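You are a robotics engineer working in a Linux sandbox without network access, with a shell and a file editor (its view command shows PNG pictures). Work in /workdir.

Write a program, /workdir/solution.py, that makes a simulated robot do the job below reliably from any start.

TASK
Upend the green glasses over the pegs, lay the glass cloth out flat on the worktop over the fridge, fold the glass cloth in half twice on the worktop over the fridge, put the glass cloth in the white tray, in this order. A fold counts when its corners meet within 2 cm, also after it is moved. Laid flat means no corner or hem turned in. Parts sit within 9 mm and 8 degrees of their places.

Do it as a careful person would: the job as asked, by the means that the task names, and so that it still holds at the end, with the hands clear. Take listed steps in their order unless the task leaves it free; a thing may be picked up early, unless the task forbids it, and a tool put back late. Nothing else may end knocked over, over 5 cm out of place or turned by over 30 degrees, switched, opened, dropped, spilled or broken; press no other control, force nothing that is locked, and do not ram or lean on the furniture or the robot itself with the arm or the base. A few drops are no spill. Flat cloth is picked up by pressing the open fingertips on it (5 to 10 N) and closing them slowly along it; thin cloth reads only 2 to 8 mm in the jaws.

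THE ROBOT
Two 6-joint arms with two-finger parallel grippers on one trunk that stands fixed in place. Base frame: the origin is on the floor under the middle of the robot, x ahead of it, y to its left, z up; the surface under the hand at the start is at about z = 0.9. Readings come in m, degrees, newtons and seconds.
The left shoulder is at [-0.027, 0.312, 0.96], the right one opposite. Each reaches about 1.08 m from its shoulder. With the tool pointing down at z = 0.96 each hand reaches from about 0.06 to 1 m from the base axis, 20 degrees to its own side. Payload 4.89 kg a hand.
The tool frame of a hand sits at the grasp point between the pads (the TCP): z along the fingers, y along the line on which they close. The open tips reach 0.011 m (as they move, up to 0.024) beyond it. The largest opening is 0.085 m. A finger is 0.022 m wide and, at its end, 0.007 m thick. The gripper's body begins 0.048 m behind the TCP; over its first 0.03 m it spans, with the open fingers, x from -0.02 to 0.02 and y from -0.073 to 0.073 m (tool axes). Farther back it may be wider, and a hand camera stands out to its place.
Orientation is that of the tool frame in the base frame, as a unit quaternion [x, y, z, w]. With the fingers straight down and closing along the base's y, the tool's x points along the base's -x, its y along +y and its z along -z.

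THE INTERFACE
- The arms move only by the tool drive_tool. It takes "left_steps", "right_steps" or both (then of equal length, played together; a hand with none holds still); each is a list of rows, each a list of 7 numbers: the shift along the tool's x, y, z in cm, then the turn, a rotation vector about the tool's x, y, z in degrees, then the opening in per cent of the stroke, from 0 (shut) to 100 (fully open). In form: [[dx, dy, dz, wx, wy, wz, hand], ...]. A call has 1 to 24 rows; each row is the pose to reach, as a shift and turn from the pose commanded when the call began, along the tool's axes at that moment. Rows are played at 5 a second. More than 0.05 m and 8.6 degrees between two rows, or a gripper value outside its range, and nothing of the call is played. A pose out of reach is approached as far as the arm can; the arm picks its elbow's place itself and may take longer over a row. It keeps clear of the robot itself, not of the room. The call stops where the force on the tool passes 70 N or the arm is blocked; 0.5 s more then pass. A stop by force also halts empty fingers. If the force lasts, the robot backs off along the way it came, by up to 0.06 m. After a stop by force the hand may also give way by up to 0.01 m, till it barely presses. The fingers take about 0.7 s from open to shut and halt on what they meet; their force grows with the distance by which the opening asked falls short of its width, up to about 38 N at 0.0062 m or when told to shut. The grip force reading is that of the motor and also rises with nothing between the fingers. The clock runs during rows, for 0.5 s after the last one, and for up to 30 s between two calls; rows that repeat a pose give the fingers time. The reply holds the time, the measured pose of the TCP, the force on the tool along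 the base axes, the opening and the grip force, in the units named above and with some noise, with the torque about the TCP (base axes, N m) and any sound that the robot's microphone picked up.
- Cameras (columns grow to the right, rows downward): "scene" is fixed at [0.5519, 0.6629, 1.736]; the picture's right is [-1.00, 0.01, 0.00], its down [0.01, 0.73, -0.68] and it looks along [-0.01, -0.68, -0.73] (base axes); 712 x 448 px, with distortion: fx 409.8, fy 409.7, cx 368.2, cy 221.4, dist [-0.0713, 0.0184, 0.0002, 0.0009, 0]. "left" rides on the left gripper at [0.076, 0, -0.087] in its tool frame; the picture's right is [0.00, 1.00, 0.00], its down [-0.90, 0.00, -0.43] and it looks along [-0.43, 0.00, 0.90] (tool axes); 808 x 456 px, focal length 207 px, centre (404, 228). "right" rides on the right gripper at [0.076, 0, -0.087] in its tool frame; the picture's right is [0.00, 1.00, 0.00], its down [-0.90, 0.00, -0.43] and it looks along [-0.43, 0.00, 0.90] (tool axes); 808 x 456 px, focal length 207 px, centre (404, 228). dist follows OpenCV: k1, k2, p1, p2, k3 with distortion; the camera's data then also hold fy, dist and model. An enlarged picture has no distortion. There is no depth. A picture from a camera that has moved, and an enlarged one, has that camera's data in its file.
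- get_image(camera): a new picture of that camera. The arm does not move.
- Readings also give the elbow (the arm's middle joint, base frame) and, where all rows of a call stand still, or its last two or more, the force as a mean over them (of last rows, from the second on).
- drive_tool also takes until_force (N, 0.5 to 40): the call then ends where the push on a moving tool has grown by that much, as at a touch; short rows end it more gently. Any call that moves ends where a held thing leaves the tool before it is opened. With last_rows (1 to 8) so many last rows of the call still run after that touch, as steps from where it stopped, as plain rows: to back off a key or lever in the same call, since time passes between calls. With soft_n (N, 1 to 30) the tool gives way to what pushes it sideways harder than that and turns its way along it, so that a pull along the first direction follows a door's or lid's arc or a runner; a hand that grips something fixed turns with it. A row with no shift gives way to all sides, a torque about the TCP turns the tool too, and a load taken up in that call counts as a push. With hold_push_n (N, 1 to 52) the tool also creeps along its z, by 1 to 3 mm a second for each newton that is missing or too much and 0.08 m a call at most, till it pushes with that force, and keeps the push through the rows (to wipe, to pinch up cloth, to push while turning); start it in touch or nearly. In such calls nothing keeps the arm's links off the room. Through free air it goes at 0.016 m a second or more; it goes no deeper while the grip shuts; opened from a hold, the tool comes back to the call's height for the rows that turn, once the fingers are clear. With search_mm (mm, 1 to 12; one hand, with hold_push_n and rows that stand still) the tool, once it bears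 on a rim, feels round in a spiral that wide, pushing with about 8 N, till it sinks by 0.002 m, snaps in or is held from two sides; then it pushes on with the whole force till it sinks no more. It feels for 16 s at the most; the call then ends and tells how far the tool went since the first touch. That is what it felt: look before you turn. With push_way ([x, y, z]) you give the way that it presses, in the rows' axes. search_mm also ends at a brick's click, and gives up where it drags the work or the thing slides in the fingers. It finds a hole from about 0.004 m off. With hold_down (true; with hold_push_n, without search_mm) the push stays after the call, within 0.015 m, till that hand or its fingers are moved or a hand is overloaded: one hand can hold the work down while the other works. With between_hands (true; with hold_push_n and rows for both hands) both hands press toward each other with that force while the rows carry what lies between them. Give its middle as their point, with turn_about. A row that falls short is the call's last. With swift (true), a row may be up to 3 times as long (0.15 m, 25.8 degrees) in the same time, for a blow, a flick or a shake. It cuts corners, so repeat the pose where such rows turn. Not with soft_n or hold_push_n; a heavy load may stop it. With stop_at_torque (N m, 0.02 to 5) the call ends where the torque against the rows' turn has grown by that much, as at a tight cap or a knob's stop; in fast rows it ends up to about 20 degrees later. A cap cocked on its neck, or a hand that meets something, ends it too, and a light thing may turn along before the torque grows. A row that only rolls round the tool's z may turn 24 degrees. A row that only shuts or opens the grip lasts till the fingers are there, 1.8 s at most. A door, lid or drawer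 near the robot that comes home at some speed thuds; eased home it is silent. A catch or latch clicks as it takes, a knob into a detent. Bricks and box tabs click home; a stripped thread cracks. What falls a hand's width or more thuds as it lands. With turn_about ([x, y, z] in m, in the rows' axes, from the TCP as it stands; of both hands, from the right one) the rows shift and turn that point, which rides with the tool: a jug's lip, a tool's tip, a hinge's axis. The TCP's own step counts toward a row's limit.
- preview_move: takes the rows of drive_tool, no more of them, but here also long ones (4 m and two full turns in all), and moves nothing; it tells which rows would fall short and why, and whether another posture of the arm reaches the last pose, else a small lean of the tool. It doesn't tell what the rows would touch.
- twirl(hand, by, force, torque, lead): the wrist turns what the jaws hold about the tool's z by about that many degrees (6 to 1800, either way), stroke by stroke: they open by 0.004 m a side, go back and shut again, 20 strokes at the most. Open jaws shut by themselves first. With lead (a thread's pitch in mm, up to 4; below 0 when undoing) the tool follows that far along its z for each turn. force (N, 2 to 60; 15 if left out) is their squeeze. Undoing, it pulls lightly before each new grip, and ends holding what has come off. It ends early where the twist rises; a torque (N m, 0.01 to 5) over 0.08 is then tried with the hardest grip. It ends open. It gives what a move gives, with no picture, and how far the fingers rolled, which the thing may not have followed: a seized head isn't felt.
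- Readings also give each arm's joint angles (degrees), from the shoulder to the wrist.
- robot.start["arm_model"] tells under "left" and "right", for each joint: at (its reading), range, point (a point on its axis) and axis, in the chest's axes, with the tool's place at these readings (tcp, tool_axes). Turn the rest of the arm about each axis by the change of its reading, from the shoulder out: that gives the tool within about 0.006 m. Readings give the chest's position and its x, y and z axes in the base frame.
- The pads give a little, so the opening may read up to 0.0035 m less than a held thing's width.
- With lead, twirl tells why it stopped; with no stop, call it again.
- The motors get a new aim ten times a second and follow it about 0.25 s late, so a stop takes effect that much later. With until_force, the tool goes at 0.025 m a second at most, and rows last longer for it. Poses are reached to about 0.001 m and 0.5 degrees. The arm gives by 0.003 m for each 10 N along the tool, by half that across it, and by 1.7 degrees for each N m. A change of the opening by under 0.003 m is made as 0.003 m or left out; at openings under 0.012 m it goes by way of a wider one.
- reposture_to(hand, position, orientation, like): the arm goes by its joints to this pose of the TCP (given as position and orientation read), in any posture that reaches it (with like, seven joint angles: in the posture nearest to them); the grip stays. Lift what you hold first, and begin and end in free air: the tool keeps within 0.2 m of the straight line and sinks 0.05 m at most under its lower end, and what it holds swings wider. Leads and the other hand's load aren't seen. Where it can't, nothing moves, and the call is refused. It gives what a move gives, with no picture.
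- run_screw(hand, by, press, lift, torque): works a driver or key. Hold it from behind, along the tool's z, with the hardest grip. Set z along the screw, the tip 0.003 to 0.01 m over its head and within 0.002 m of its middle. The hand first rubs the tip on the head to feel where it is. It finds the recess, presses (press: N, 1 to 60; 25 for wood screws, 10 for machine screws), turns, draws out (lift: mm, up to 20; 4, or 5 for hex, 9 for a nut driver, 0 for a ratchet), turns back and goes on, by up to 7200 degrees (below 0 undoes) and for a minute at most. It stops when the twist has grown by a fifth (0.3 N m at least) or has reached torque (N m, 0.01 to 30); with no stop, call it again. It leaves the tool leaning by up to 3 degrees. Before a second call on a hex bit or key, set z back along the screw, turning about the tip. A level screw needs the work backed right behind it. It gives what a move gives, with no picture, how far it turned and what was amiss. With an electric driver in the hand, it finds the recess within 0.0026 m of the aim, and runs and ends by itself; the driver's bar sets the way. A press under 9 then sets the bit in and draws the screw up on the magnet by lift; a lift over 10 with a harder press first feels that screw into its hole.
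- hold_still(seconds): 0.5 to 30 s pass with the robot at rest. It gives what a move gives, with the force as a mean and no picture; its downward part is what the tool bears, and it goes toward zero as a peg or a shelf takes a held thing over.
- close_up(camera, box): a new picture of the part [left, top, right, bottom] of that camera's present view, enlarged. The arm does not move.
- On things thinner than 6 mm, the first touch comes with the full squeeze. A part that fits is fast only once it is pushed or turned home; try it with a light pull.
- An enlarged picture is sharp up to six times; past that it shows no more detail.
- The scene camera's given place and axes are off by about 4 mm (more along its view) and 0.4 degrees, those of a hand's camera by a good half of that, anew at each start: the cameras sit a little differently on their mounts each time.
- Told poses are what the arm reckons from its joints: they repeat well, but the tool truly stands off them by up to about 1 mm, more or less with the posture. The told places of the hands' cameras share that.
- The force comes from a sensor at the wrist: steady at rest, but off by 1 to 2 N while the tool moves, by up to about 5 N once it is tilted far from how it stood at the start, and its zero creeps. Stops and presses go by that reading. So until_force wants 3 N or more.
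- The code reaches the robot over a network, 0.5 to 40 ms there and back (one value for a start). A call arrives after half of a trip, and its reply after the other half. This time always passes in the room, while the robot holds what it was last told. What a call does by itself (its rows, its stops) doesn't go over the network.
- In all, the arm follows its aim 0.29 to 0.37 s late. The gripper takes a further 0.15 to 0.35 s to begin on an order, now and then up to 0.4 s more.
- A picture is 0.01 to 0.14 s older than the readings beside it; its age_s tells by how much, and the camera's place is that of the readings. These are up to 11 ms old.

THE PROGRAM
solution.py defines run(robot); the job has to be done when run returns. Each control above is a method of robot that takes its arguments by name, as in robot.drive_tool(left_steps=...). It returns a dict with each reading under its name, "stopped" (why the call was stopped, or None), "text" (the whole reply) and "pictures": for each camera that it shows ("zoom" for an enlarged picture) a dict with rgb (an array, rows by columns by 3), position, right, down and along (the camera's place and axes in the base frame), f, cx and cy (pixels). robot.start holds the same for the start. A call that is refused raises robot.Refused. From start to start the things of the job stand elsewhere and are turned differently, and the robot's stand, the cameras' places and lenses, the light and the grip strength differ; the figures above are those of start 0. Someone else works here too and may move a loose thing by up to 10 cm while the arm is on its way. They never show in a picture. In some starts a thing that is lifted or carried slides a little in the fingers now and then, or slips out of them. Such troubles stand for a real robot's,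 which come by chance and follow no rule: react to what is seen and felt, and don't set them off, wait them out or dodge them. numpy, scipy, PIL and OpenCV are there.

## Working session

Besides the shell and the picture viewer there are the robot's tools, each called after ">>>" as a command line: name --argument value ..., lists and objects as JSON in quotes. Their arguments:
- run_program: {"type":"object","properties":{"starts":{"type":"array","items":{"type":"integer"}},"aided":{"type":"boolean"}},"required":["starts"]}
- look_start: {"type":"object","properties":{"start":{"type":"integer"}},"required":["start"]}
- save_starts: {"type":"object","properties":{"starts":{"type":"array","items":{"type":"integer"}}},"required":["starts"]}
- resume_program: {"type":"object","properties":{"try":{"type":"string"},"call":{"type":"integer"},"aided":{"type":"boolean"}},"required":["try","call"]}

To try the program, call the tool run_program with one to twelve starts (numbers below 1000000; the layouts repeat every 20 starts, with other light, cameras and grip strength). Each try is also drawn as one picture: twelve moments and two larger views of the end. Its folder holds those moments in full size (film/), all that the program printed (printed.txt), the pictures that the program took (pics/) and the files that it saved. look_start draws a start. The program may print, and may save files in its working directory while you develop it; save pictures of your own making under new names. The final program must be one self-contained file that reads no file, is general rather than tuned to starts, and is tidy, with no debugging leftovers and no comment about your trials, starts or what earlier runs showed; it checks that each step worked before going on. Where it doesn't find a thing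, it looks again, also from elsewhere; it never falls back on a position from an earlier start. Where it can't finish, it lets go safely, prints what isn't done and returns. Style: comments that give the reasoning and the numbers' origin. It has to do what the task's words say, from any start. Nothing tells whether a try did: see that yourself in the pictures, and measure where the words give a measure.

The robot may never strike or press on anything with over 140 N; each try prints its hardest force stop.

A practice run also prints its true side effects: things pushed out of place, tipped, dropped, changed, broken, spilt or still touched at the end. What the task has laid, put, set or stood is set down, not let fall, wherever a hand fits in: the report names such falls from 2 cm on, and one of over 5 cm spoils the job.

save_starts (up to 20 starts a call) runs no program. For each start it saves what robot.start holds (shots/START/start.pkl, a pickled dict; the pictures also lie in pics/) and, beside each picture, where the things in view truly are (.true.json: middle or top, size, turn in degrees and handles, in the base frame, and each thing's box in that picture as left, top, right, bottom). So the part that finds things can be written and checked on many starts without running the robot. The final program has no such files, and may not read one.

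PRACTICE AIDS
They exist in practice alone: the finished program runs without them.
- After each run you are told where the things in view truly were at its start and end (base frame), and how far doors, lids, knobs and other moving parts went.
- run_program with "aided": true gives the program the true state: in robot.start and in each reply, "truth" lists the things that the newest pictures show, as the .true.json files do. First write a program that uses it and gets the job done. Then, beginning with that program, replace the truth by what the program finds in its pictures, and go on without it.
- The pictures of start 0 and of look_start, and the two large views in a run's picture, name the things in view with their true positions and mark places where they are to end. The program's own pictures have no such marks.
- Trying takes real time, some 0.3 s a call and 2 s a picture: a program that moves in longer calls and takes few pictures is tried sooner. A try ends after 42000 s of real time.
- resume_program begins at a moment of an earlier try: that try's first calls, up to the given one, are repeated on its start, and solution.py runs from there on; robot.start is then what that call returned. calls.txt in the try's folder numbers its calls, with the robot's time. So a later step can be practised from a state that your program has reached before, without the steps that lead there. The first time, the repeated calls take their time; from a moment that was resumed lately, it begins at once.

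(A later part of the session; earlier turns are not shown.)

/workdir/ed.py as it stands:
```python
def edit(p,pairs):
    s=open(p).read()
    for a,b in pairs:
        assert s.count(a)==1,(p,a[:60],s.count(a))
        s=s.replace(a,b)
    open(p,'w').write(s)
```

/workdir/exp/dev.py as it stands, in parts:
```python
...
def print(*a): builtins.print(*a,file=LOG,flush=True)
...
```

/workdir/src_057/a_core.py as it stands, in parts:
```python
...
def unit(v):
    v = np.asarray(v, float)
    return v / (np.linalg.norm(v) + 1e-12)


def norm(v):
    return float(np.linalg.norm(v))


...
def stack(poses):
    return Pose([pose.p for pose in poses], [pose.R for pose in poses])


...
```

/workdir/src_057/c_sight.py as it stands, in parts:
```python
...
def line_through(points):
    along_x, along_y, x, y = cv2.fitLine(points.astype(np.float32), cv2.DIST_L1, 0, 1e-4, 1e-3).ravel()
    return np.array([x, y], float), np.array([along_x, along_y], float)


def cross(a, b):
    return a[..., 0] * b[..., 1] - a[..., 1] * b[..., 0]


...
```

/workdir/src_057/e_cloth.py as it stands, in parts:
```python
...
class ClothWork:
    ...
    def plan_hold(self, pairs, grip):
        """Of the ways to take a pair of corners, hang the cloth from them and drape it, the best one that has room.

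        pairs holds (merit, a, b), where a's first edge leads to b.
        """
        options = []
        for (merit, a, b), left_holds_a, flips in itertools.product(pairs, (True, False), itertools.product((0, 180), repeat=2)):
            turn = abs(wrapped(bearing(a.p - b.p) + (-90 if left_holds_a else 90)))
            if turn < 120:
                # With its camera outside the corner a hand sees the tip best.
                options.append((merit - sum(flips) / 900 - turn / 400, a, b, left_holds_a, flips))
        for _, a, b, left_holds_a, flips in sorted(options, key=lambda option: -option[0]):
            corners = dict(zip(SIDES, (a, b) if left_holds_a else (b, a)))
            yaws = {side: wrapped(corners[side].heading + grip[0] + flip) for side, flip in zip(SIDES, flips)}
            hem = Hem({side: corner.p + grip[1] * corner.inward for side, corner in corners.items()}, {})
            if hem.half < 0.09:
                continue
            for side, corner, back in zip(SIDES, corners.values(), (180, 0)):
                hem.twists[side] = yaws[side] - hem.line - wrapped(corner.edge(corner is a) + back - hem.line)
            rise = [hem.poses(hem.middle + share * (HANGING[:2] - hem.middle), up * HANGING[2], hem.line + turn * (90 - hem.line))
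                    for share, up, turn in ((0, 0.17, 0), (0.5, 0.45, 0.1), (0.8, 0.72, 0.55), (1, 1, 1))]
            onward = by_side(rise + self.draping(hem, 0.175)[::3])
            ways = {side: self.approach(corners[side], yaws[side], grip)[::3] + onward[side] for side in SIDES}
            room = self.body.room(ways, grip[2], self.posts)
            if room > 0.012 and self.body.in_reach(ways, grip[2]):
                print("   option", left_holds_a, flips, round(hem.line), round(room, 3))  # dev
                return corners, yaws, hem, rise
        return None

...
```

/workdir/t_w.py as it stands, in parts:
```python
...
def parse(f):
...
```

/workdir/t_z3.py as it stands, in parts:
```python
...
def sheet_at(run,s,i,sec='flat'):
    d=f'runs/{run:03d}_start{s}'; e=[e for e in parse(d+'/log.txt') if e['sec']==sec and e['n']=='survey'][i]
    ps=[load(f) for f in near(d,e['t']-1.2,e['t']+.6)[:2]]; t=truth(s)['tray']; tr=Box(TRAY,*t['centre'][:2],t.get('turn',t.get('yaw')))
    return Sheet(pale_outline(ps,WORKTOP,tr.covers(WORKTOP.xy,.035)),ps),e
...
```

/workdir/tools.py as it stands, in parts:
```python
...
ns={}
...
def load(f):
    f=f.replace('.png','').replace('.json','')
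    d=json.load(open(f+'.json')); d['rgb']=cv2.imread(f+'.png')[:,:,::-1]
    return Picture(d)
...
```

View /workdir/v/a.png

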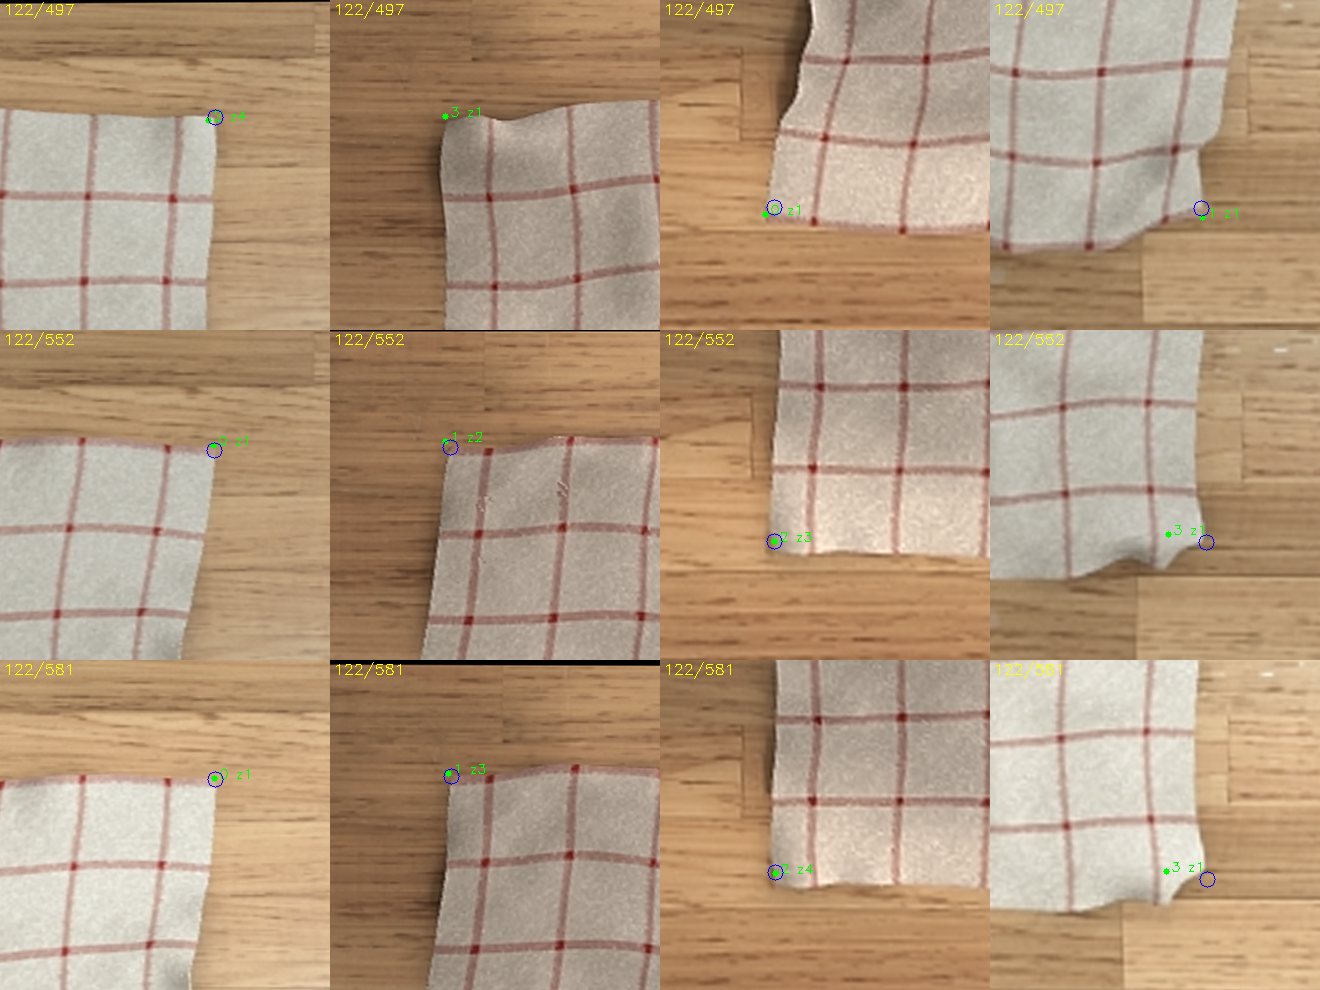

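```bash
cd /workdir && cat > t_z5.py <<'E'
# chamfer of each end against the truth
from t_z3 import *
import pickle
ns['print']=lambda *a:None
out=[]
for run in (54,55,56,58):
  for d in sorted(glob.glob(f'runs/{run:03d}_*')):
    s=int(d.split('start')[1]); L=[e for e in parse(d+'/log.txt') if e['sec']=='flat' and e['n']=='survey']
    for i,e in enumerate(L):
        if e['open']<.9: continue
        try: S,e=sheet_at(run,s,i)
        except Exception as x: continue
        out.append((run,s,e['t'],e['open'],S.outline,[(c.p,c.heading) for c in S.ends],[c.p for c in S.corners],e['C']/1000,S.share,S.sides))
pickle.dump(out,open('v/flat.pkl','wb')); print(len(out))
E
time python t_z5.py
cat > t_z6.py <<'E'
from tools import *
D=pickle.load(open('v/flat.pkl','rb'))
def chamfer(o,p):
    i=np.linalg.norm(o-p,axis=1).argmin(); reach=np.arange(25,90)
    (a,u),(b,v)=[line_through(o[(i+s*reach)%len(o)]) for s in (1,-1)]
    meet=a+u*cross(b-a,v)/cross(u,v); inward=unit(u*np.sign(u@(a-p))+v*np.sign(v@(b-p)))
    return meet,inward,((o-meet)@inward).min()
R=[]
for run,s,t,op,o,ends,cs,C,share,sides in D:
    for k,(p,h) in enumerate(ends):
        meet,inw,ch=chamfer(o,p); j=np.linalg.norm(C[:,:2]-p,axis=1).argmin()
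        inside=cv2.pointPolygonTest(o.astype(np.float32),tuple(map(float,C[j,:2])),True)
        R.append((run,s,t,k,j,ch*1000,(C[j,:2]-meet)@inw*1000,inside*1000,C[j,2]*1000,any(norm(c-p)<.02 for c in cs),share,op))
R=np.array(R); np.set_printoptions(precision=2,suppress=True,linewidth=200,threshold=10000)
print(len(R))
for lo,hi in ((-99,4),(4,8),(8,11),(11,14),(14,18),(18,25),(25,999)):
    m=(R[:,6]>=lo)&(R[:,6]<hi)
    if m.any(): print(lo,hi,m.sum(),'chamfer pct',np.percentile(R[m,5],[0,10,50,90,99,100]),'true_corner',R[m,9].mean().round(2),'z',np.percentile(R[m,8],[50,90]))
m=(R[:,10]>.92)&((R[:,5]>7)|(R[:,6]>12))
print(R[m][:,:11])
E
python t_z6.py
```

```text
Traceback (most recent call last):
  File "/workdir/t_z5.py", line 10, in <module>
    if e['open']<.9: continue
       ^^^^^^^^^^^^
TypeError: '<' not supported between instances of 'str' and 'float'

real	0m0.515s
user	0m0.635s
sys	0m0.062s
Traceback (most recent call last):
  File "/workdir/t_z6.py", line 2, in <module>
    D=pickle.load(open('v/flat.pkl','rb'))
                  ~~~~^^^^^^^^^^^^^^^^^^^
FileNotFoundError: [Errno 2] No such file or directory: 'v/flat.pkl'
```

```bash
cd /workdir && sed -i "s/if e\['open'\]<.9/if float(e['open'])<.9/; s/e\['t'\],e\['open'\]/e['t'],float(e['open'])/" t_z5.py && time python t_z5.py && python t_z6.py
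```

```text
216
864
-99 4 630 chamfer pct [-6.45 -0.85  1.66  5.56  9.72 11.17] true_corner 0.98 z [1. 3.]
4 8 125 chamfer pct [ 0.85  3.55  6.21  9.82 12.58 15.44] true_corner 0.94 z [1. 5.]
8 11 52 chamfer pct [ 1.28  5.76  7.76 11.71 17.45 18.5 ] true_corner 0.92 z [ 1. 11.]
11 14 22 chamfer pct [-0.23  5.68  9.39 12.44 13.49 13.63] true_corner 0.95 z [ 2.5 11.9]
14 18 16 chamfer pct [ 3.6   4.02  9.91 12.18 13.39 13.51] true_corner 0.62 z [11.5 19.5]
18 25 9 chamfer pct [12.47 12.63 14.9  19.03 23.28 23.75] true_corner 0.33 z [11.  14.2]
25 999 10 chamfer pct [ 0.96 10.25 14.33 19.75 23.53 23.95] true_corner 0.1 z [20.5 21. ]
[[ 54.    72.   443.     1.     0.     9.85   3.83  -6.71   1.     1.     0.94]
 [ 54.    72.   457.     1.     0.     9.96   3.11  -7.62   1.     1.     0.94]
 [ 54.    72.   471.     1.     0.     9.71   3.55  -6.71   1.     1.     0.93]
 [ 54.    72.   486.     1.     0.     9.59   3.42  -6.71   1.     1.     0.93]
 [ 54.    73.   398.     1.     0.     8.44   7.27  -2.24   1.     1.     0.95]
 [ 54.    73.   412.     1.     0.     7.73   6.63  -2.24   1.     1.     0.96]
 [ 54.    73.   426.     1.     0.     8.02   6.16  -2.83   1.     1.     0.96]
 [ 54.    74.   398.     1.     0.     8.09   4.66  -3.54   1.     1.     0.94]
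 [ 54.    74.   413.     1.     0.     9.16   6.34  -2.83   1.     1.     0.95]
 [ 54.    74.   427.     1.     0.     7.66   4.61  -3.61   1.     1.     0.96]
 [ 54.    74.   441.     1.     0.     7.99   4.42  -3.61   1.     1.     0.96]
 [ 54.    75.   393.     1.     0.     7.58   3.65  -4.47   1.     1.     0.94]
 [ 54.    75.   407.     1.     0.     8.98   4.96  -4.47   1.     1.     0.95]
 [ 54.    75.   420.     1.     0.     8.79   4.76  -4.24   1.     1.     0.95]
 [ 54.    75.   434.     1.     0.     8.55   4.52  -4.47   1.     1.     0.95]
 [ 54.    76.   388.     0.     1.     7.39  -0.41  -7.81   1.     1.     0.95]
 [ 54.    76.   401.     0.     1.     9.08   2.02  -7.07   1.     0.     0.96]
 [ 54.    76.   418.     3.     1.     8.68   5.12  -4.12   1.     1.     0.95]
 [ 54.    76.   434.     2.     1.     8.02   9.31  -0.     1.     1.     0.95]
 [ 54.    76.   448.     2.     1.     7.8    9.17   0.71   1.     1.     0.96]
 [ 54.    76.   476.     2.     1.     7.16   9.26   1.     1.     1.     0.95]
 [ 54.    78.   394.     1.     0.     7.26   7.02  -1.41   2.     1.     0.95]
 [ 54.    80.   468.     0.     1.     5.46  13.33   5.    22.     1.     0.95]
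 [ 54.    80.   482.     0.     1.     6.04  15.36   5.    24.     1.     0.95]
 [ 54.    80.   496.     0.     1.     5.59  14.9    5.    23.     1.     0.95]
 [ 54.    81.   392.     1.     0.     7.49   4.76  -2.83   1.     1.     0.95]
 [ 54.    81.   406.     1.     0.     8.24   5.41  -2.83   1.     1.     0.96]
 [ 54.    81.   419.     1.     0.     9.42   5.85  -3.61   1.     1.     0.95]
 [ 54.    81.   433.     1.     0.     8.27   5.45  -2.83   1.     1.     0.95]
 [ 54.    82.   390.     1.     0.    10.4   11.39  -0.     1.     1.     0.96]
 [ 54.    82.   404.     1.     0.    10.33  11.26  -0.     1.     1.     0.97]
 [ 54.    82.   418.     1.     0.     8.     9.2   -0.     1.     1.     0.95]
 [ 54.    82.   433.     0.     0.     7.33   5.4   -2.24   1.     1.     0.95]
 [ 54.    82.   433.     3.     1.    10.64   4.32  -6.4    1.     1.     0.95]
 [ 54.    82.   449.     3.     0.     9.01   1.98  -7.07   1.     1.     0.95]
 [ 54.    82.   463.     3.     0.    10.8    3.23  -7.81   1.     1.     0.96]
 [ 54.    83.   470.     0.     1.     7.45   6.73  -1.     1.     1.     0.96]
 [ 55.    84.   419.     1.     0.     7.32  10.89   2.83   2.     1.     0.97]
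 [ 55.    84.   433.     1.     0.     9.03  11.25   1.41   2.     1.     0.98]
 [ 55.    84.   447.     1.     0.     7.87  10.07   2.     2.     1.     0.97]
 [ 55.    85.   399.     1.     0.     7.94   9.59  -0.     1.     1.     0.95]
 [ 55.    85.   413.     1.     0.     7.91   9.54   0.71   1.     1.     0.96]
 [ 55.    85.   427.     1.     0.     8.69  10.37   0.71   1.     1.     0.96]
 [ 55.    86.   396.     1.     0.    10.12  11.77  -0.     1.     1.     0.97]
 [ 55.    86.   410.     1.     0.    11.94  12.88  -0.     1.     1.     0.97]
 [ 55.    86.   425.     1.     0.     9.36  11.1   -0.     1.     1.     0.97]
 [ 55.    87.   396.     0.     1.     7.79   2.71  -5.83   1.     1.     0.93]
 [ 55.    87.   396.     1.     0.     9.46   0.41  -9.19   1.     1.     0.93]
 [ 55.    87.   410.     0.     1.     9.72   3.91  -6.32   1.     1.     0.93]
 [ 55.    87.   410.     1.     0.     9.93   0.85  -9.19   1.     1.     0.93]
 [ 55.    87.   424.     0.     1.    11.71   5.87  -6.32   1.     1.     0.93]
 [ 55.    87.   424.     1.     0.     9.61   1.28  -8.49   1.     1.     0.93]
 [ 55.    89.   466.     2.     0.     8.12   3.88  -4.24   1.     1.     0.92]
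 [ 55.    89.   503.     1.     0.     8.86   2.64  -6.4    1.     1.     0.93]
 [ 55.    89.   517.     1.     0.     9.59   3.26  -6.4    1.     1.     0.94]
 [ 55.    89.   531.     1.     0.     8.98   3.37  -5.83   1.     1.     0.94]
 [ 55.    96.   404.     1.     0.     7.82   9.99   2.    10.     1.     0.96]
 [ 55.    96.   417.     1.     0.     7.34   8.83   1.    10.     1.     0.96]
 [ 55.    97.   432.     1.     0.     8.46   7.81  -0.71   2.     1.     0.96]
 [ 55.    97.   446.     1.     0.     7.77   7.88  -0.71   2.     1.     0.97]
 [ 55.    97.   461.     1.     0.     7.6    6.94  -0.71   2.     1.     0.96]
 [ 55.    98.   439.     3.     2.     7.05  -2.17  -9.22   1.     1.     0.95]
 [ 55.    98.   455.     0.     0.     7.93   8.58  -1.     3.     1.     0.95]
 [ 55.    98.   455.     3.     1.    11.04   5.4   -5.66   1.     1.     0.95]
 [ 55.    98.   472.     3.     0.     7.7    0.57  -7.21   3.     1.     0.95]
 [ 56.   100.   696.     2.     3.    19.29  30.72   9.22  20.     0.     0.92]
 [ 56.   100.   740.     1.     3.    11.28  25.62  13.44  21.     0.     0.93]
 [ 56.   100.   759.     0.     3.    14.51  28.14  12.73  21.     0.     0.93]
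 [ 56.   100.   778.     3.     3.    13.11  26.46  11.31  21.     0.     0.93]
 [ 56.   100.   802.     3.     3.    14.14  26.69  10.63  21.     0.     0.94]
 [ 56.   100.   821.     2.     3.    19.25  30.81   9.9   20.     0.     0.94]
 [ 56.   101.   422.     1.     0.     7.77   9.18   1.     4.     1.     0.95]
 [ 56.   101.   436.     0.     1.     7.8   11.74   1.     1.     1.     0.96]
 [ 56.   101.   451.     0.     1.     7.6   10.73  -0.     1.     1.     0.97]
 [ 56.   101.   451.     1.     0.     7.7    9.11   1.     4.     1.     0.97]
 [ 56.   104.   395.     1.     0.     7.41   4.8   -3.16   3.     1.     0.96]
 [ 56.   104.   409.     1.     0.     7.88   5.22  -3.16   3.     1.     0.97]
 [ 56.   104.   424.     1.     0.     7.91   5.22  -3.16   3.     1.     0.96]
 [ 56.   108.   401.     1.     0.     8.94  11.01   1.41   1.     1.     0.97]
 [ 56.   108.   415.     1.     0.     8.47  10.62   2.     1.     1.     0.97]
 [ 56.   108.   430.     1.     0.     8.13  11.59   2.24   2.     1.     0.95]
 [ 56.   109.   394.     1.     0.    10.45  15.22   3.16   7.     1.     0.97]
 [ 56.   109.   409.     1.     0.     9.91  14.08   3.     7.     1.     0.98]
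 [ 56.   109.   423.     1.     0.     9.42  13.66   3.61   7.     1.     0.98]
 [ 58.   112.   455.     2.     1.    15.44   7.78  -7.81   1.     0.     0.92]
 [ 58.   112.   455.     3.     0.     9.94   6.34  -3.61   7.     1.     0.92]
 [ 58.   112.   511.     1.     0.     7.06   4.24  -2.83   5.     1.     0.93]
 [ 58.   114.   408.     1.     0.     8.25   3.47  -4.95   1.     1.     0.96]
 [ 58.   115.   380.     1.     0.     7.67   4.95  -2.83   1.     1.     0.96]
 [ 58.   115.   394.     1.     0.     7.06   4.41  -2.83   1.     1.     0.96]
 [ 58.   117.   475.     2.     1.     8.71  -1.8  -10.63   1.     1.     0.92]
 [ 58.   117.   475.     3.     0.    10.     6.79  -4.12   1.     1.     0.92]
 [ 58.   117.   533.     1.     0.     7.5    2.93  -5.39   1.     1.     0.93]
 [ 58.   117.   548.     1.     0.     8.52   4.05  -5.39   1.     1.     0.94]
 [ 58.   117.   564.     1.     0.     8.49   4.22  -4.47   1.     1.     0.94]
 [ 58.   118.   612.     1.     0.     9.31   3.78  -5.66   1.     1.     0.93]
 [ 58.   118.   612.     2.     1.    14.23  18.57   3.61  11.     1.     0.93]
 [ 58.   118.   629.     0.     0.    11.74   9.82  -2.83   1.     1.     0.93]
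 [ 58.   118.   629.     1.     1.    12.69  14.91   1.41  11.     0.     0.93]
 [ 58.   118.   651.     0.     0.    12.99  11.99  -2.     3.     1.     0.94]
 [ 58.   118.   667.     0.     0.    13.63  13.44  -1.41   3.     1.     0.95]
 [ 58.   118.   667.     3.     3.     7.51   0.93  -7.21   1.     1.     0.95]
 [ 58.   118.   738.     2.     0.    12.42   8.99  -3.54   2.     1.     0.94]
 [ 58.   118.   738.     3.     1.    11.5   17.18   5.39  11.     1.     0.94]
 [ 58.   118.   753.     2.     0.    11.01   8.05  -3.16   3.     1.     0.94]
 [ 58.   118.   753.     3.     1.     9.9   14.85   4.12  12.     1.     0.94]
 [ 58.   118.   767.     2.     0.     8.94   5.36  -3.61   3.     1.     0.94]
 [ 58.   118.   767.     3.     1.     8.66  14.31   5.    12.     1.     0.94]
 [ 58.   120.   398.     1.     0.     7.74   8.61  -0.     1.     1.     0.98]
 [ 58.   121.   417.     1.     0.     7.16   2.39  -5.39   1.     1.     0.96]
 [ 58.   121.   433.     0.     0.     7.89   4.78  -3.61   1.     1.     0.94]
 [ 58.   121.   449.     2.     1.     7.7   11.3    0.71  10.     1.     0.94]
 [ 58.   121.   449.     3.     0.     7.88  10.7    2.     1.     1.     0.94]
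 [ 58.   121.   472.     2.     1.     7.9   13.02   3.    11.     1.     0.96]
 [ 58.   121.   472.     3.     0.     7.07   9.14   1.     1.     1.     0.96]
 [ 58.   121.   486.     2.     1.     9.11  15.     2.    16.     0.     0.97]
 [ 58.   121.   503.     1.     1.     8.72   6.58  -2.24  14.     0.     0.97]
 [ 58.   121.   536.     3.     1.     4.41  14.26   4.    14.     1.     0.96]
 [ 58.   121.   552.     2.     1.    11.68  17.68   1.    14.     0.     0.96]
 [ 58.   121.   552.     3.     0.     7.22   9.38   2.     1.     1.     0.96]
 [ 58.   121.   575.     2.     1.     9.99  15.19   2.    13.     0.     0.97]
 [ 58.   121.   629.     0.     1.     9.27  10.58   0.    16.     0.     0.97]
 [ 58.   121.   646.     0.     0.     8.07   4.82  -4.12   1.     1.     0.96]
 [ 58.   121.   646.     3.     1.     4.19  13.92   5.    15.     1.     0.96]
 [ 58.   121.   662.     2.     1.    12.47  18.03  -0.    15.     0.     0.96]
 [ 58.   121.   685.     2.     1.    12.67  18.06   2.    14.     0.     0.97]
 [ 58.   121.   685.     3.     0.     7.1    9.85   2.     1.     1.     0.97]
 [ 58.   121.   758.     2.     1.    23.95  27.33   2.83   1.     0.     0.95]
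 [ 58.   121.   775.     1.     1.    10.01   7.26  -3.16   8.     0.     0.93]
 [ 58.   121.   775.     2.     0.     9.7   11.15  -1.     1.     1.     0.93]
 [ 58.   121.   791.     0.     1.    12.5   13.67  -1.     9.     0.     0.93]
 [ 58.   121.   791.     1.     0.    11.08   7.1   -5.39   1.     1.     0.93]
 [ 58.   121.   813.     0.     1.    13.51  14.22   0.    10.     0.     0.95]
 [ 58.   121.   830.     0.     0.    16.45   8.97  -9.06   1.     0.     0.94]
 [ 58.   121.   830.     3.     1.    10.16  17.72   5.    11.     0.     0.94]
 [ 58.   121.   846.     2.     1.    14.9   19.69  -0.    11.     0.     0.93]
 [ 58.   121.   868.     2.     1.    13.93  18.82   1.    10.     0.     0.95]
 [ 58.   121.   868.     3.     0.     8.17  10.18   1.41   1.     1.     0.95]
 [ 58.   121.   882.     2.     1.    16.53  21.91   1.    11.     0.     0.97]
 [ 58.   121.   896.     2.     1.    17.85  23.95   1.    11.     0.     0.96]
 [ 58.   122.   497.     3.     1.     8.44   6.28  -2.24   1.     1.     0.94]
 [ 58.   122.   513.     2.     1.    11.02   8.19  -2.83   2.     0.     0.94]
 [ 58.   122.   552.     3.     3.    -0.23  12.91   9.22   1.     1.     0.95]
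 [ 58.   122.   567.     3.     3.     3.63  16.08   9.9    1.     1.     0.95]
 [ 58.   122.   581.     3.     3.     3.6   15.35   9.19   1.     1.     0.94]
 [ 58.   123.   387.     1.     0.     9.66   4.54  -5.39   1.     1.     0.95]
 [ 58.   123.   401.     1.     0.    10.2    5.11  -5.39   1.     1.     0.95]
 [ 58.   123.   414.     0.     1.     8.07   5.84  -2.83   1.     1.     0.95]
 [ 58.   123.   414.     1.     0.     9.6    4.62  -5.     1.     1.     0.95]]
real	0m29.986s
user	0m25.710s
sys	0m3.688s
```

```bash
cd /workdir && cat > t_z7.py <<'E'
from tools import *
D=pickle.load(open('v/flat.pkl','rb'))
def blunt(o,p,h):
    # the sharpest bend of the outline within 25 mm of the end, over arms of 14 mm
    i=np.linalg.norm(o-p,axis=1).argmin(); near=o[(i+np.arange(-70,71))%len(o)]
    near=ndimage.gaussian_filter1d(near,1.0,axis=0); s=np.r_[0,np.cumsum(np.linalg.norm(np.diff(near,axis=0),axis=1))]; s-=s[70]
    f=lambda t:np.stack([np.interp(t,s,near[:,k]) for k in (0,1)],-1); t=np.arange(-.02,.02,.001); out=[]
    for arm in (.01,.014,.018):
        a,b=f(t+arm)-f(t),f(t-arm)-f(t); out.append(np.degrees(np.arctan2(cross(a,b),(a*b).sum(1))%(2*np.pi)).min())
    return out
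R=[]
for run,s,t,op,o,ends,cs,C,share,sides in D:
    if share<.915: continue
    for k,(p,h) in enumerate(ends):
        j=np.linalg.norm(C[:,:2]-p,axis=1).argmin()
        inside=cv2.pointPolygonTest(o.astype(np.float32),tuple(map(float,C[j,:2])),True)
        R.append((run,s,t,k,j,*blunt(o,p,h),inside*1000,C[j,2]*1000,any(norm(c-p)<.02 for c in cs)))
R=np.array(R); np.set_printoptions(precision=0,suppress=True,linewidth=200,threshold=10000)
good=(R[:,8]<5)&(R[:,9]<8)&(R[:,10]>0)
print(good.sum(),np.percentile(R[good,5:8],[10,50,90,99,100],axis=0))
print(R[((R[:,6]>113)&(R[:,10]>0))|((R[:,1]==122)&(R[:,4]==3))])
E
python t_z7.py
```

```text
731 [[ 98.  96.  93.]
 [106. 102.  99.]
 [120. 114. 110.]
 [131. 125. 117.]
 [141. 130. 123.]]
[[ 54.  72. 443.   0.   1. 126. 122. 116.  -7.   1.   1.]
 [ 54.  72. 443.   1.   0. 122. 117. 111.  -7.   1.   1.]
 [ 54.  72. 457.   0.   1. 128. 121. 115.  -7.   1.   1.]
 [ 54.  72. 457.   1.   0. 118. 117. 113.  -8.   1.   1.]
 [ 54.  72. 471.   0.   1. 126. 120. 114.  -8.   1.   1.]
 [ 54.  72. 471.   1.   0. 121. 116. 113.  -7.   1.   1.]
 [ 54.  72. 486.   0.   1. 127. 124. 115.  -8.   1.   1.]
 [ 54.  72. 486.   1.   0. 123. 118. 114.  -7.   1.   1.]
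 [ 54.  75. 407.   1.   0. 121. 117. 111.  -4.   1.   1.]
 [ 54.  75. 420.   1.   0. 117. 116. 111.  -4.   1.   1.]
 [ 54.  75. 434.   1.   0. 122. 115. 112.  -4.   1.   1.]
 [ 54.  78. 435.   0.   1. 112. 113. 108.  -1.   1.   1.]
 [ 54.  79. 429.   0.   1. 119. 114. 109.  -2.   1.   1.]
 [ 54.  79. 429.   1.   0. 118. 113. 108.  -1.   1.   1.]
 [ 54.  79. 444.   0.   1. 121. 114. 110.  -3.   1.   1.]
 [ 54.  79. 444.   1.   0. 120. 114. 107.  -1.   1.   1.]
 [ 54.  79. 473.   1.   0. 116. 113. 105.  -0.   1.   1.]
 [ 54.  81. 419.   0.   1. 122. 114. 110.  -1.   1.   1.]
 [ 54.  81. 433.   0.   1. 123. 117. 112.  -1.   1.   1.]
 [ 54.  82. 390.   1.   0. 122. 118. 113.  -0.   1.   1.]
 [ 54.  82. 404.   1.   0. 123. 116. 114.  -0.   1.   1.]
 [ 54.  82. 418.   1.   0. 121. 118. 114.  -0.   1.   1.]
 [ 54.  82. 433.   0.   0. 116. 113. 111.  -2.   1.   1.]
 [ 54.  82. 433.   3.   1. 125. 121. 117.  -6.   1.   1.]
 [ 54.  82. 449.   3.   0. 128. 121. 116.  -7.   1.   1.]
 [ 54.  82. 463.   2.   1. 117. 114. 109.  -1.   1.   1.]
 [ 54.  82. 463.   3.   0. 134. 126. 122.  -8.   1.   1.]
 [ 55.  84. 419.   0.   1. 117. 114. 109.   1.   1.   1.]
 [ 55.  85. 413.   0.   1. 117. 113. 110.  -5.   1.   1.]
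 [ 55.  85. 413.   1.   0. 123. 117. 110.   1.   1.   1.]
 [ 55.  85. 427.   1.   0. 122. 116. 110.   1.   1.   1.]
 [ 55.  86. 396.   1.   0. 123. 114. 109.  -0.   1.   1.]
 [ 55.  86. 425.   0.   1. 117. 113. 109.  -3.   1.   1.]
 [ 55.  86. 425.   1.   0. 118. 117. 110.  -0.   1.   1.]
 [ 55.  87. 396.   1.   0. 119. 116. 112.  -9.   1.   1.]
 [ 55.  87. 410.   0.   1. 119. 113. 111.  -6.   1.   1.]
 [ 55.  87. 410.   1.   0. 125. 117. 112.  -9.   1.   1.]
 [ 55.  87. 424.   0.   1. 116. 114. 110.  -6.   1.   1.]
 [ 55.  87. 424.   1.   0. 120. 117. 111.  -8.   1.   1.]
 [ 55.  89. 449.   2.   1. 125. 119. 120.  -4.   1.   1.]
 [ 55.  89. 503.   0.   1. 116. 113. 108.  -5.   1.   1.]
 [ 56. 101. 422.   0.   1. 121. 119. 111.  -0.   1.   1.]
 [ 56. 101. 436.   0.   1. 124. 117. 111.   1.   1.   1.]
 [ 56. 101. 451.   0.   1. 125. 117. 113.  -0.   1.   1.]
 [ 56. 101. 451.   1.   0. 123. 117. 112.   1.   4.   1.]
 [ 56. 104. 395.   0.   1. 115. 114. 109.  -5.   1.   1.]
 [ 56. 109. 409.   1.   0. 117. 113. 108.   3.   7.   1.]
 [ 56. 109. 423.   1.   0. 116. 113. 108.   4.   7.   1.]
 [ 56. 110. 649.   1.   2. 129. 123. 118.  -5.   1.   1.]
 [ 56. 110. 666.   0.   2. 121. 115. 111.  -2.   1.   1.]
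 [ 56. 110. 684.   3.   2. 125. 116. 108.  -4.   1.   1.]
 [ 56. 110. 723.   2.   2. 127. 119. 111.  -6.   1.   1.]
 [ 56. 110. 740.   1.   2. 131. 125. 117.  -4.   1.   1.]
 [ 56. 110. 763.   1.   2. 137. 130. 123.  -6.   1.   1.]
 [ 56. 110. 778.   1.   2. 137. 127. 119.  -5.   1.   1.]
 [ 56. 110. 792.   1.   2. 141. 130. 120.  -5.   1.   1.]
 [ 58. 112. 400.   3.   2. 118. 114. 109. -10.   1.   1.]
 [ 58. 112. 455.   1.   2. 118. 117. 107.  -7.   1.   1.]
 [ 58. 112. 511.   3.   2. 132. 125. 117. -10.   1.   1.]
 [ 58. 112. 526.   3.   2. 132. 123. 118.  -9.   1.   1.]
 [ 58. 112. 540.   3.   2. 133. 125. 115.  -9.   1.   1.]
 [ 58. 113. 404.   1.   0. 122. 117. 111.  -4.   1.   1.]
 [ 58. 113. 418.   0.   1. 119. 118. 112.  -3.   3.   1.]
 [ 58. 113. 418.   1.   0. 122. 118. 111.  -2.   1.   1.]
 [ 58. 113. 432.   0.   1. 120. 115. 110.  -2.   4.   1.]
 [ 58. 113. 432.   1.   0. 127. 120. 109.  -3.   1.   1.]
 [ 58. 114. 408.   1.   0. 121. 113. 110.  -5.   1.   1.]
 [ 58. 114. 422.   1.   0. 121. 118. 109.  -5.   1.   1.]
 [ 58. 114. 436.   1.   0. 122. 116. 108.  -5.   1.   1.]
 [ 58. 115. 380.   0.   1. 122. 114. 110.  -4.   1.   1.]
 [ 58. 115. 380.   1.   0. 128. 117. 112.  -3.   1.   1.]
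 [ 58. 115. 394.   0.   1. 116. 115. 109.  -4.   1.   1.]
 [ 58. 115. 394.   1.   0. 121. 115. 107.  -3.   1.   1.]
 [ 58. 117. 420.   1.   0. 125. 117. 111.  -5.   1.   1.]
 [ 58. 117. 493.   2.   0. 121. 113. 107.  -9.   1.   1.]
 [ 58. 117. 533.   1.   0. 125. 118. 110.  -5.   1.   1.]
 [ 58. 117. 548.   1.   0. 128. 120. 111.  -5.   1.   1.]
 [ 58. 117. 564.   1.   0. 130. 118. 111.  -4.   1.   1.]
 [ 58. 118. 612.   0.   3. 119. 118. 115.  -6.   1.   1.]
 [ 58. 118. 629.   3.   3. 122. 115. 111.  -7.   1.   1.]
 [ 58. 118. 651.   3.   3. 122. 116. 115.  -7.   1.   1.]
 [ 58. 118. 667.   3.   3. 127. 119. 114.  -7.   1.   1.]
 [ 58. 118. 738.   2.   0. 116. 116. 111.  -4.   2.   1.]
 [ 58. 120. 398.   0.   1. 122. 119. 115.  -2.   1.   1.]
 [ 58. 120. 398.   1.   0. 123. 114. 110.  -0.   1.   1.]
 [ 58. 120. 412.   0.   1. 123. 117. 113.  -2.   1.   1.]
 [ 58. 120. 412.   1.   0. 123. 114. 110.  -0.   1.   1.]
 [ 58. 120. 426.   0.   1. 121. 116. 111.  -1.   1.   1.]
 [ 58. 120. 426.   1.   0. 117. 115. 109.  -0.   1.   1.]
 [ 58. 122. 497.   1.   3. 135. 132. 120.  -2.   1.   0.]
 [ 58. 122. 513.   0.   3. 131. 128. 119.   1.   1.   1.]
 [ 58. 122. 530.   3.   3. 133. 129. 123.   1.   1.   0.]
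 [ 58. 122. 552.   3.   3. 122. 119. 119.   9.   1.   1.]
 [ 58. 122. 567.   3.   3. 124. 122. 123.  10.   1.   1.]
 [ 58. 122. 581.   3.   3. 124. 123. 125.   9.   1.   1.]
 [ 58. 123. 387.   1.   0. 120. 116. 111.  -5.   1.   1.]
 [ 58. 123. 401.   1.   0. 118. 114. 111.  -5.   1.   1.]
 [ 58. 123. 414.   1.   0. 121. 115. 110.  -5.   1.   1.]]
```

```bash
cd /workdir && python - <<'E'
from ed import edit
edit('src/e_cloth.py',[("if hem.half < 0.09:","if hem.half < 0.07:")])
E
for s in 112 117; do echo "#### $s"; sed -n '/== flat/,/== fold1/p' runs/058_start$s/log.txt | grep -v 'shoved' | cut -c1-170 | sed 's/L(5[67][0-9],2[01][0-9],33[0-9])w0.0 R(5[56][0-9],-2[23][0-9],3[12][0-9])w0.0//' | tail -n +9; done; for s in 113 114 115 116 119 120 123; do echo "## $s"; sed -n '/== flat/,/== fold1/p' runs/058_start$s/log.txt | grep 'pinched\|S 0.9\|curl\|T [01].[09].*' | grep -v shoved| cut -c1-170 | sed 's/L(5[67][0-9],2[01][0-9],33[0-9])w0.0 R(5[56][0-9],-2[23][0-9],3[12][0-9])w0.0//' | head -5; done
```

```text
#### 112
353 pinched L(603,-124,2)w2.8 R(439,-271,1)w2.5 T 0.49 (444,-281,0) (619,-130,1) (636,-10,7) (369,-173,1) D 332 254
   span 0.352 [ 0.3 -2.1 -1. ] [-0.1  2.4 -0.5]
366 hang L(500,239,360)w2.5 R(500,-119,360)w1.9 T 0.18 (508,-115,351) (510,248,351) (451,299,121) (487,-127,101) D 477 451
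372 laid L(351,237,8)w1.9 R(350,-117,8)w1.9 T 0.74 (358,-114,2) (362,248,6) (518,305,1) (583,-124,1) D 449 433
   S 0.701 (409,247,423,213) (332,-146)58L51 (581,-120)133L89 (312,264)-36L59
379 survey  T 0.74 (358,-108,2) (368,253,13) (511,305,1) (583,-123,1) D 440 433
   dent 10 -27
   S 0.919 (424,306,415,301) (362,-147)44S51 (668,-147)127L89 (687,270)-136S92 (385,273)-47L82
400 survey  T 0.98 (362,-147,7) (382,275,1) (691,278,1) (671,-153,1) D 537 516
   dent 9 -12
   S 0.906 (301,427,288,414) (328,-45)38L89 (759,-50)139S89 (318,257)-47S56
416 survey  T 0.97 (316,253,7) (738,250,1) (761,-54,1) (325,-50,1) D 541 510
   S 0.91 (434,297,415,295) (394,-128)49S92 (685,322)-133S55 (388,308)-50L50
432 survey  T 0.98 (685,325,7) (693,-99,1) (392,-130,1) (386,308,1) D 541 510
   dent 18 -15
   S 0.92 (422,300,413,300) (362,-172)49S91 (666,267)-136S47 (365,253)-51L89
455 survey  T 0.99 (666,270,7) (667,-152,1) (360,-175,1) (364,262,1) D 540 513
   dent 11 -17
   S 0.909 (304,426,280,425) (334,-50)46L38 (762,-47)140S92 (741,235)-142L85
471 survey  T 0.98 (761,-48,7) (333,-55,1) (312,251,1) (747,246,1) D 539 512
   S 0.908 (429,284,421,298) (392,-128)50S77 (676,-110)128L89 (684,316)-128S73 (385,302)-42L61
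489 survey  T 0.97 (392,-127,7) (382,301,1) (688,320,1) (680,-115,1) D 536 512
   dent 13 -18
   S 0.929 (426,303,419,301) (359,-163)45S52 (664,-150)134L71 (667,271)-135S90 (364,260)-49L83
511 survey  T 0.99 (359,-165,5) (361,261,1) (670,279,1) (668,-156,1) D 542 518
   dent 8 -14
   curl (-13,-10,-11,-10)
   S 0.939 (431,304,423,302) (359,-163)45S53 (665,-153)130L89 (667,272)-133S91 (363,269)-49L87
526 survey  T 1.0 (359,-165,5) (361,266,2) (670,278,1) (670,-160,1) D 541 526
   dent 7 -14
   S 0.939 (431,304,424,305) (360,-162)45S56 (666,-155)129L89 (668,273)-132S90 (363,270)-48L59
540 survey  T 1.0 (360,-164,5) (360,268,3) (670,278,1) (670,-162,1) D 540 530
   dent 7 -14
== fold1
#### 117
355 pinched L(595,-123,1)w2.4 R(435,-264,1)w0.8 T 0.44 (434,-277,1) (612,-135,2) (636,-44,2) (368,-172,1) D 308 247
   tip (430,-305) (432,-307)
373 pinched L(595,-123,1)w2.4 R(438,-260,1)w5.9 T 0.45 (436,-285,1) (612,-135,2) (636,-43,2) (368,-174,1) D 314 247
   span 0.31 [ 0.1 -3.1  0.6] [ 0.5  3.  -0.4]
385 hang L(500,218,360)w2.4 R(500,-98,361)w2.4 T 0.19 (502,-118,343) (520,225,354) (496,276,123) (491,-156,132) D 451 442
391 laid L(349,217,8)w2.4 R(350,-97,8)w2.4 T 0.71 (350,-120,2) (371,221,2) (532,276,1) (551,-161,1) D 436 422
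   S 0.666 (405,219,431,214) (318,-135)39S38 (536,-154)122L90 (329,270)-43L89
399 survey  T 0.7 (363,-132,3) (374,225,2) (532,275,1) (540,-161,1) D 441 420
   dent 7 -18
   S 0.919 (418,298,422,300) (371,-156)57S71 (669,-151)128L90 (687,272)-138S90 (385,264)-45L43
420 survey  T 0.98 (371,-159,1) (385,263,1) (692,272,1) (676,-158,1) D 537 512
   dent 9 -12
   S 0.905 (290,425,295,416) (323,-47)38L88 (749,-51)134S49 (729,246)-127L43 (314,243)-44S54
436 survey  T 0.96 (304,239,1) (728,248,1) (756,-57,1) (321,-54,1) D 540 507
   S 0.901 (427,297,421,285) (383,-117)44S49 (680,-92)140L34 (673,330)-122S62 (390,311)-52L90
452 survey  T 0.96 (678,328,1) (687,-98,1) (383,-124,1) (388,310,1) D 540 506
   dent 17 -14
   S 0.92 (428,302,419,287) (362,-168)42S59 (662,-150)134L75 (664,271)-125S67 (377,261)-55L90
475 survey  T 0.97 (669,269,1) (671,-158,1) (361,-175,1) (376,260,1) D 540 512
   dent 16 -20
   S 0.92 (302,421,282,430) (335,-56)46L86 (759,-45)148S73 (747,236)-145L89
493 survey  T 0.98 (763,-52,1) (334,-64,1) (309,242,1) (746,239,1) D 541 511
   S 0.914 (424,282,430,300) (387,-128)58S71 (669,-111)127L89 (680,321)-135S90 (379,299)-38L40
510 survey  T 0.97 (387,-131,1) (378,297,1) (684,320,1) (675,-117,1) D 540 510
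   dent 15 -19
   S 0.933 (424,297,428,301) (369,-169)58S74 (665,-154)128L88 (668,274)-136S89 (367,259)-45L89
533 survey  T 1.0 (368,-171,1) (365,257,1) (672,273,1) (672,-161,1) D 538 519
   dent 8 -13
   curl (-1,-4,-5,-2)
   S 0.944 (428,300,430,303) (371,-170)60S73 (668,-157)128L89 (669,274)-138S89 (365,263)-48L87
548 survey  T 1.0 (368,-171,1) (364,262,1) (673,273,1) (674,-165,1) D 539 528
   dent 8 -12
   S 0.944 (428,299,433,304) (368,-167)56S75 (669,-161)129L87 (669,273)-136S89 (366,265)-47L85
564 survey  T 1.0 (367,-168,1) (364,264,1) (673,273,1) (675,-168,1) D 537 532
   dent 8 -13
== fold1
## 113
354 pinched L(585,-132,1)w3.1 R(440,-259,1)w2.1 T 0.43 (445,-272,0) (604,-135,1) (636,-47,2) (372,-171,1) D 295 235
   S 0.951 (426,305,431,302) (361,-168)51S90 (667,-162)128L89 (675,269)-134S89 (372,262)-50L90
404 survey  T 1.0 (361,-169,1) (370,261,3) (678,271,1) (672,-165,1) D 542 522
   curl (9,-1,0,8)
   S 0.957 (429,305,434,303) (363,-168)51S91 (669,-166)128L89 (676,269)-134S88 (371,265)-50L87
## 114
361 pinched L(599,-121,1)w3.0 R(427,-265,1)w2.7 T 0.48 (430,-278,0) (619,-128,2) (637,-33,2) (368,-166,1) D 321 254
   S 0.96 (428,303,432,306) (367,-167)50S91 (671,-157)130L89 (669,277)-135S90 (363,263)-50L80
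408 survey  T 1.0 (364,-168,1) (361,262,1) (670,276,1) (673,-162,1) D 539 526
   curl (1,-3,-4,0)
   S 0.96 (428,305,436,304) (367,-166)48S92 (673,-159)128L87 (669,277)-135S90 (364,266)-52L79
## 115
335 pinched L(597,-128,1)w2.9 R(431,-256,1)w1.9 T 0.46 (435,-268,0) (617,-139,2) (641,-46,3) (367,-156,1) D 303 251
   S 0.959 (427,305,432,305) (362,-166)49S92 (668,-155)130L90 (667,278)-135S90 (361,264)-49L90
380 survey  T 1.0 (361,-165,1) (359,266,1) (668,279,1) (670,-158,1) D 540 526
   curl (4,0,-1,3)
   S 0.963 (429,303,437,307) (364,-164)46S79 (669,-159)129L89 (667,278)-136S89 (360,267)-49L88
## 116
349 pinched L(584,-134,1)w2.9 R(444,-258,1)w2.0 T 0.44 (449,-271,1) (602,-139,1) (637,-44,2) (375,-171,1) D 295 229
   S 0.947 (428,304,427,306) (362,-166)48S92 (666,-154)129L88 (669,273)-138S55 (362,263)-51L75
398 survey  T 1.0 (361,-170,1) (359,262,1) (670,276,1) (673,-159,1) D 543 525
   curl (-4,-5,-6,-6)
   S 0.953 (430,306,429,305) (363,-166)48S92 (669,-156)130L90 (667,275)-137S74 (362,265)-49L73
## 119
348 pinched L(590,-123,2)w3.0 R(446,-256,2)w1.5 T 0.43 (443,-264,0) (608,-132,2) (635,-38,2) (375,-165,1) D 297 235
   S 0.925 (426,300,420,300) (367,-166)54S81 (667,-149)130L89 (666,271)-135S90 (366,262)-54L66
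396 survey  T 1.0 (365,-170,1) (363,262,5) (669,274,1) (673,-155,1) D 538 520
   curl (2,-6,-6,1)
   S 0.933 (427,301,424,303) (367,-165)54S85 (668,-153)130L89 (667,273)-135S90 (363,264)-51L77
## 120
350 pinched L(590,-129,1)w2.6 R(443,-257,1)w2.0 T 0.44 (447,-270,0) (606,-135,2) (637,-40,2) (375,-167,1) D 298 233
   S 0.976 (429,308,435,310) (361,-169)49S92 (670,-158)130L89 (670,278)-133S90 (360,264)-50L90
398 survey  T 1.0 (361,-165,1) (359,264,1) (668,279,1) (670,-156,1) D 540 523
   curl (-3,2,1,-3)
   S 0.983 (432,308,440,309) (362,-169)49S92 (671,-161)129L89 (670,279)-135S90 (361,267)-49L79
## 123
342 pinched L(598,-130,1)w2.5 R(429,-262,1)w2.5 T 0.46 (433,-275,0) (616,-138,1) (641,-46,2) (364,-161,1) D 309 253
   S 0.946 (424,302,428,303) (363,-164)47S66 (666,-154)130L88 (667,275)-135S89 (362,260)-45L88
387 survey  T 1.0 (362,-168,1) (358,260,1) (669,274,1) (671,-159,1) D 538 523
   curl (1,-4,-6,1)
   S 0.954 (427,304,431,305) (363,-163)45S64 (667,-156)130L88 (667,276)-135S90 (361,265)-47L88
```

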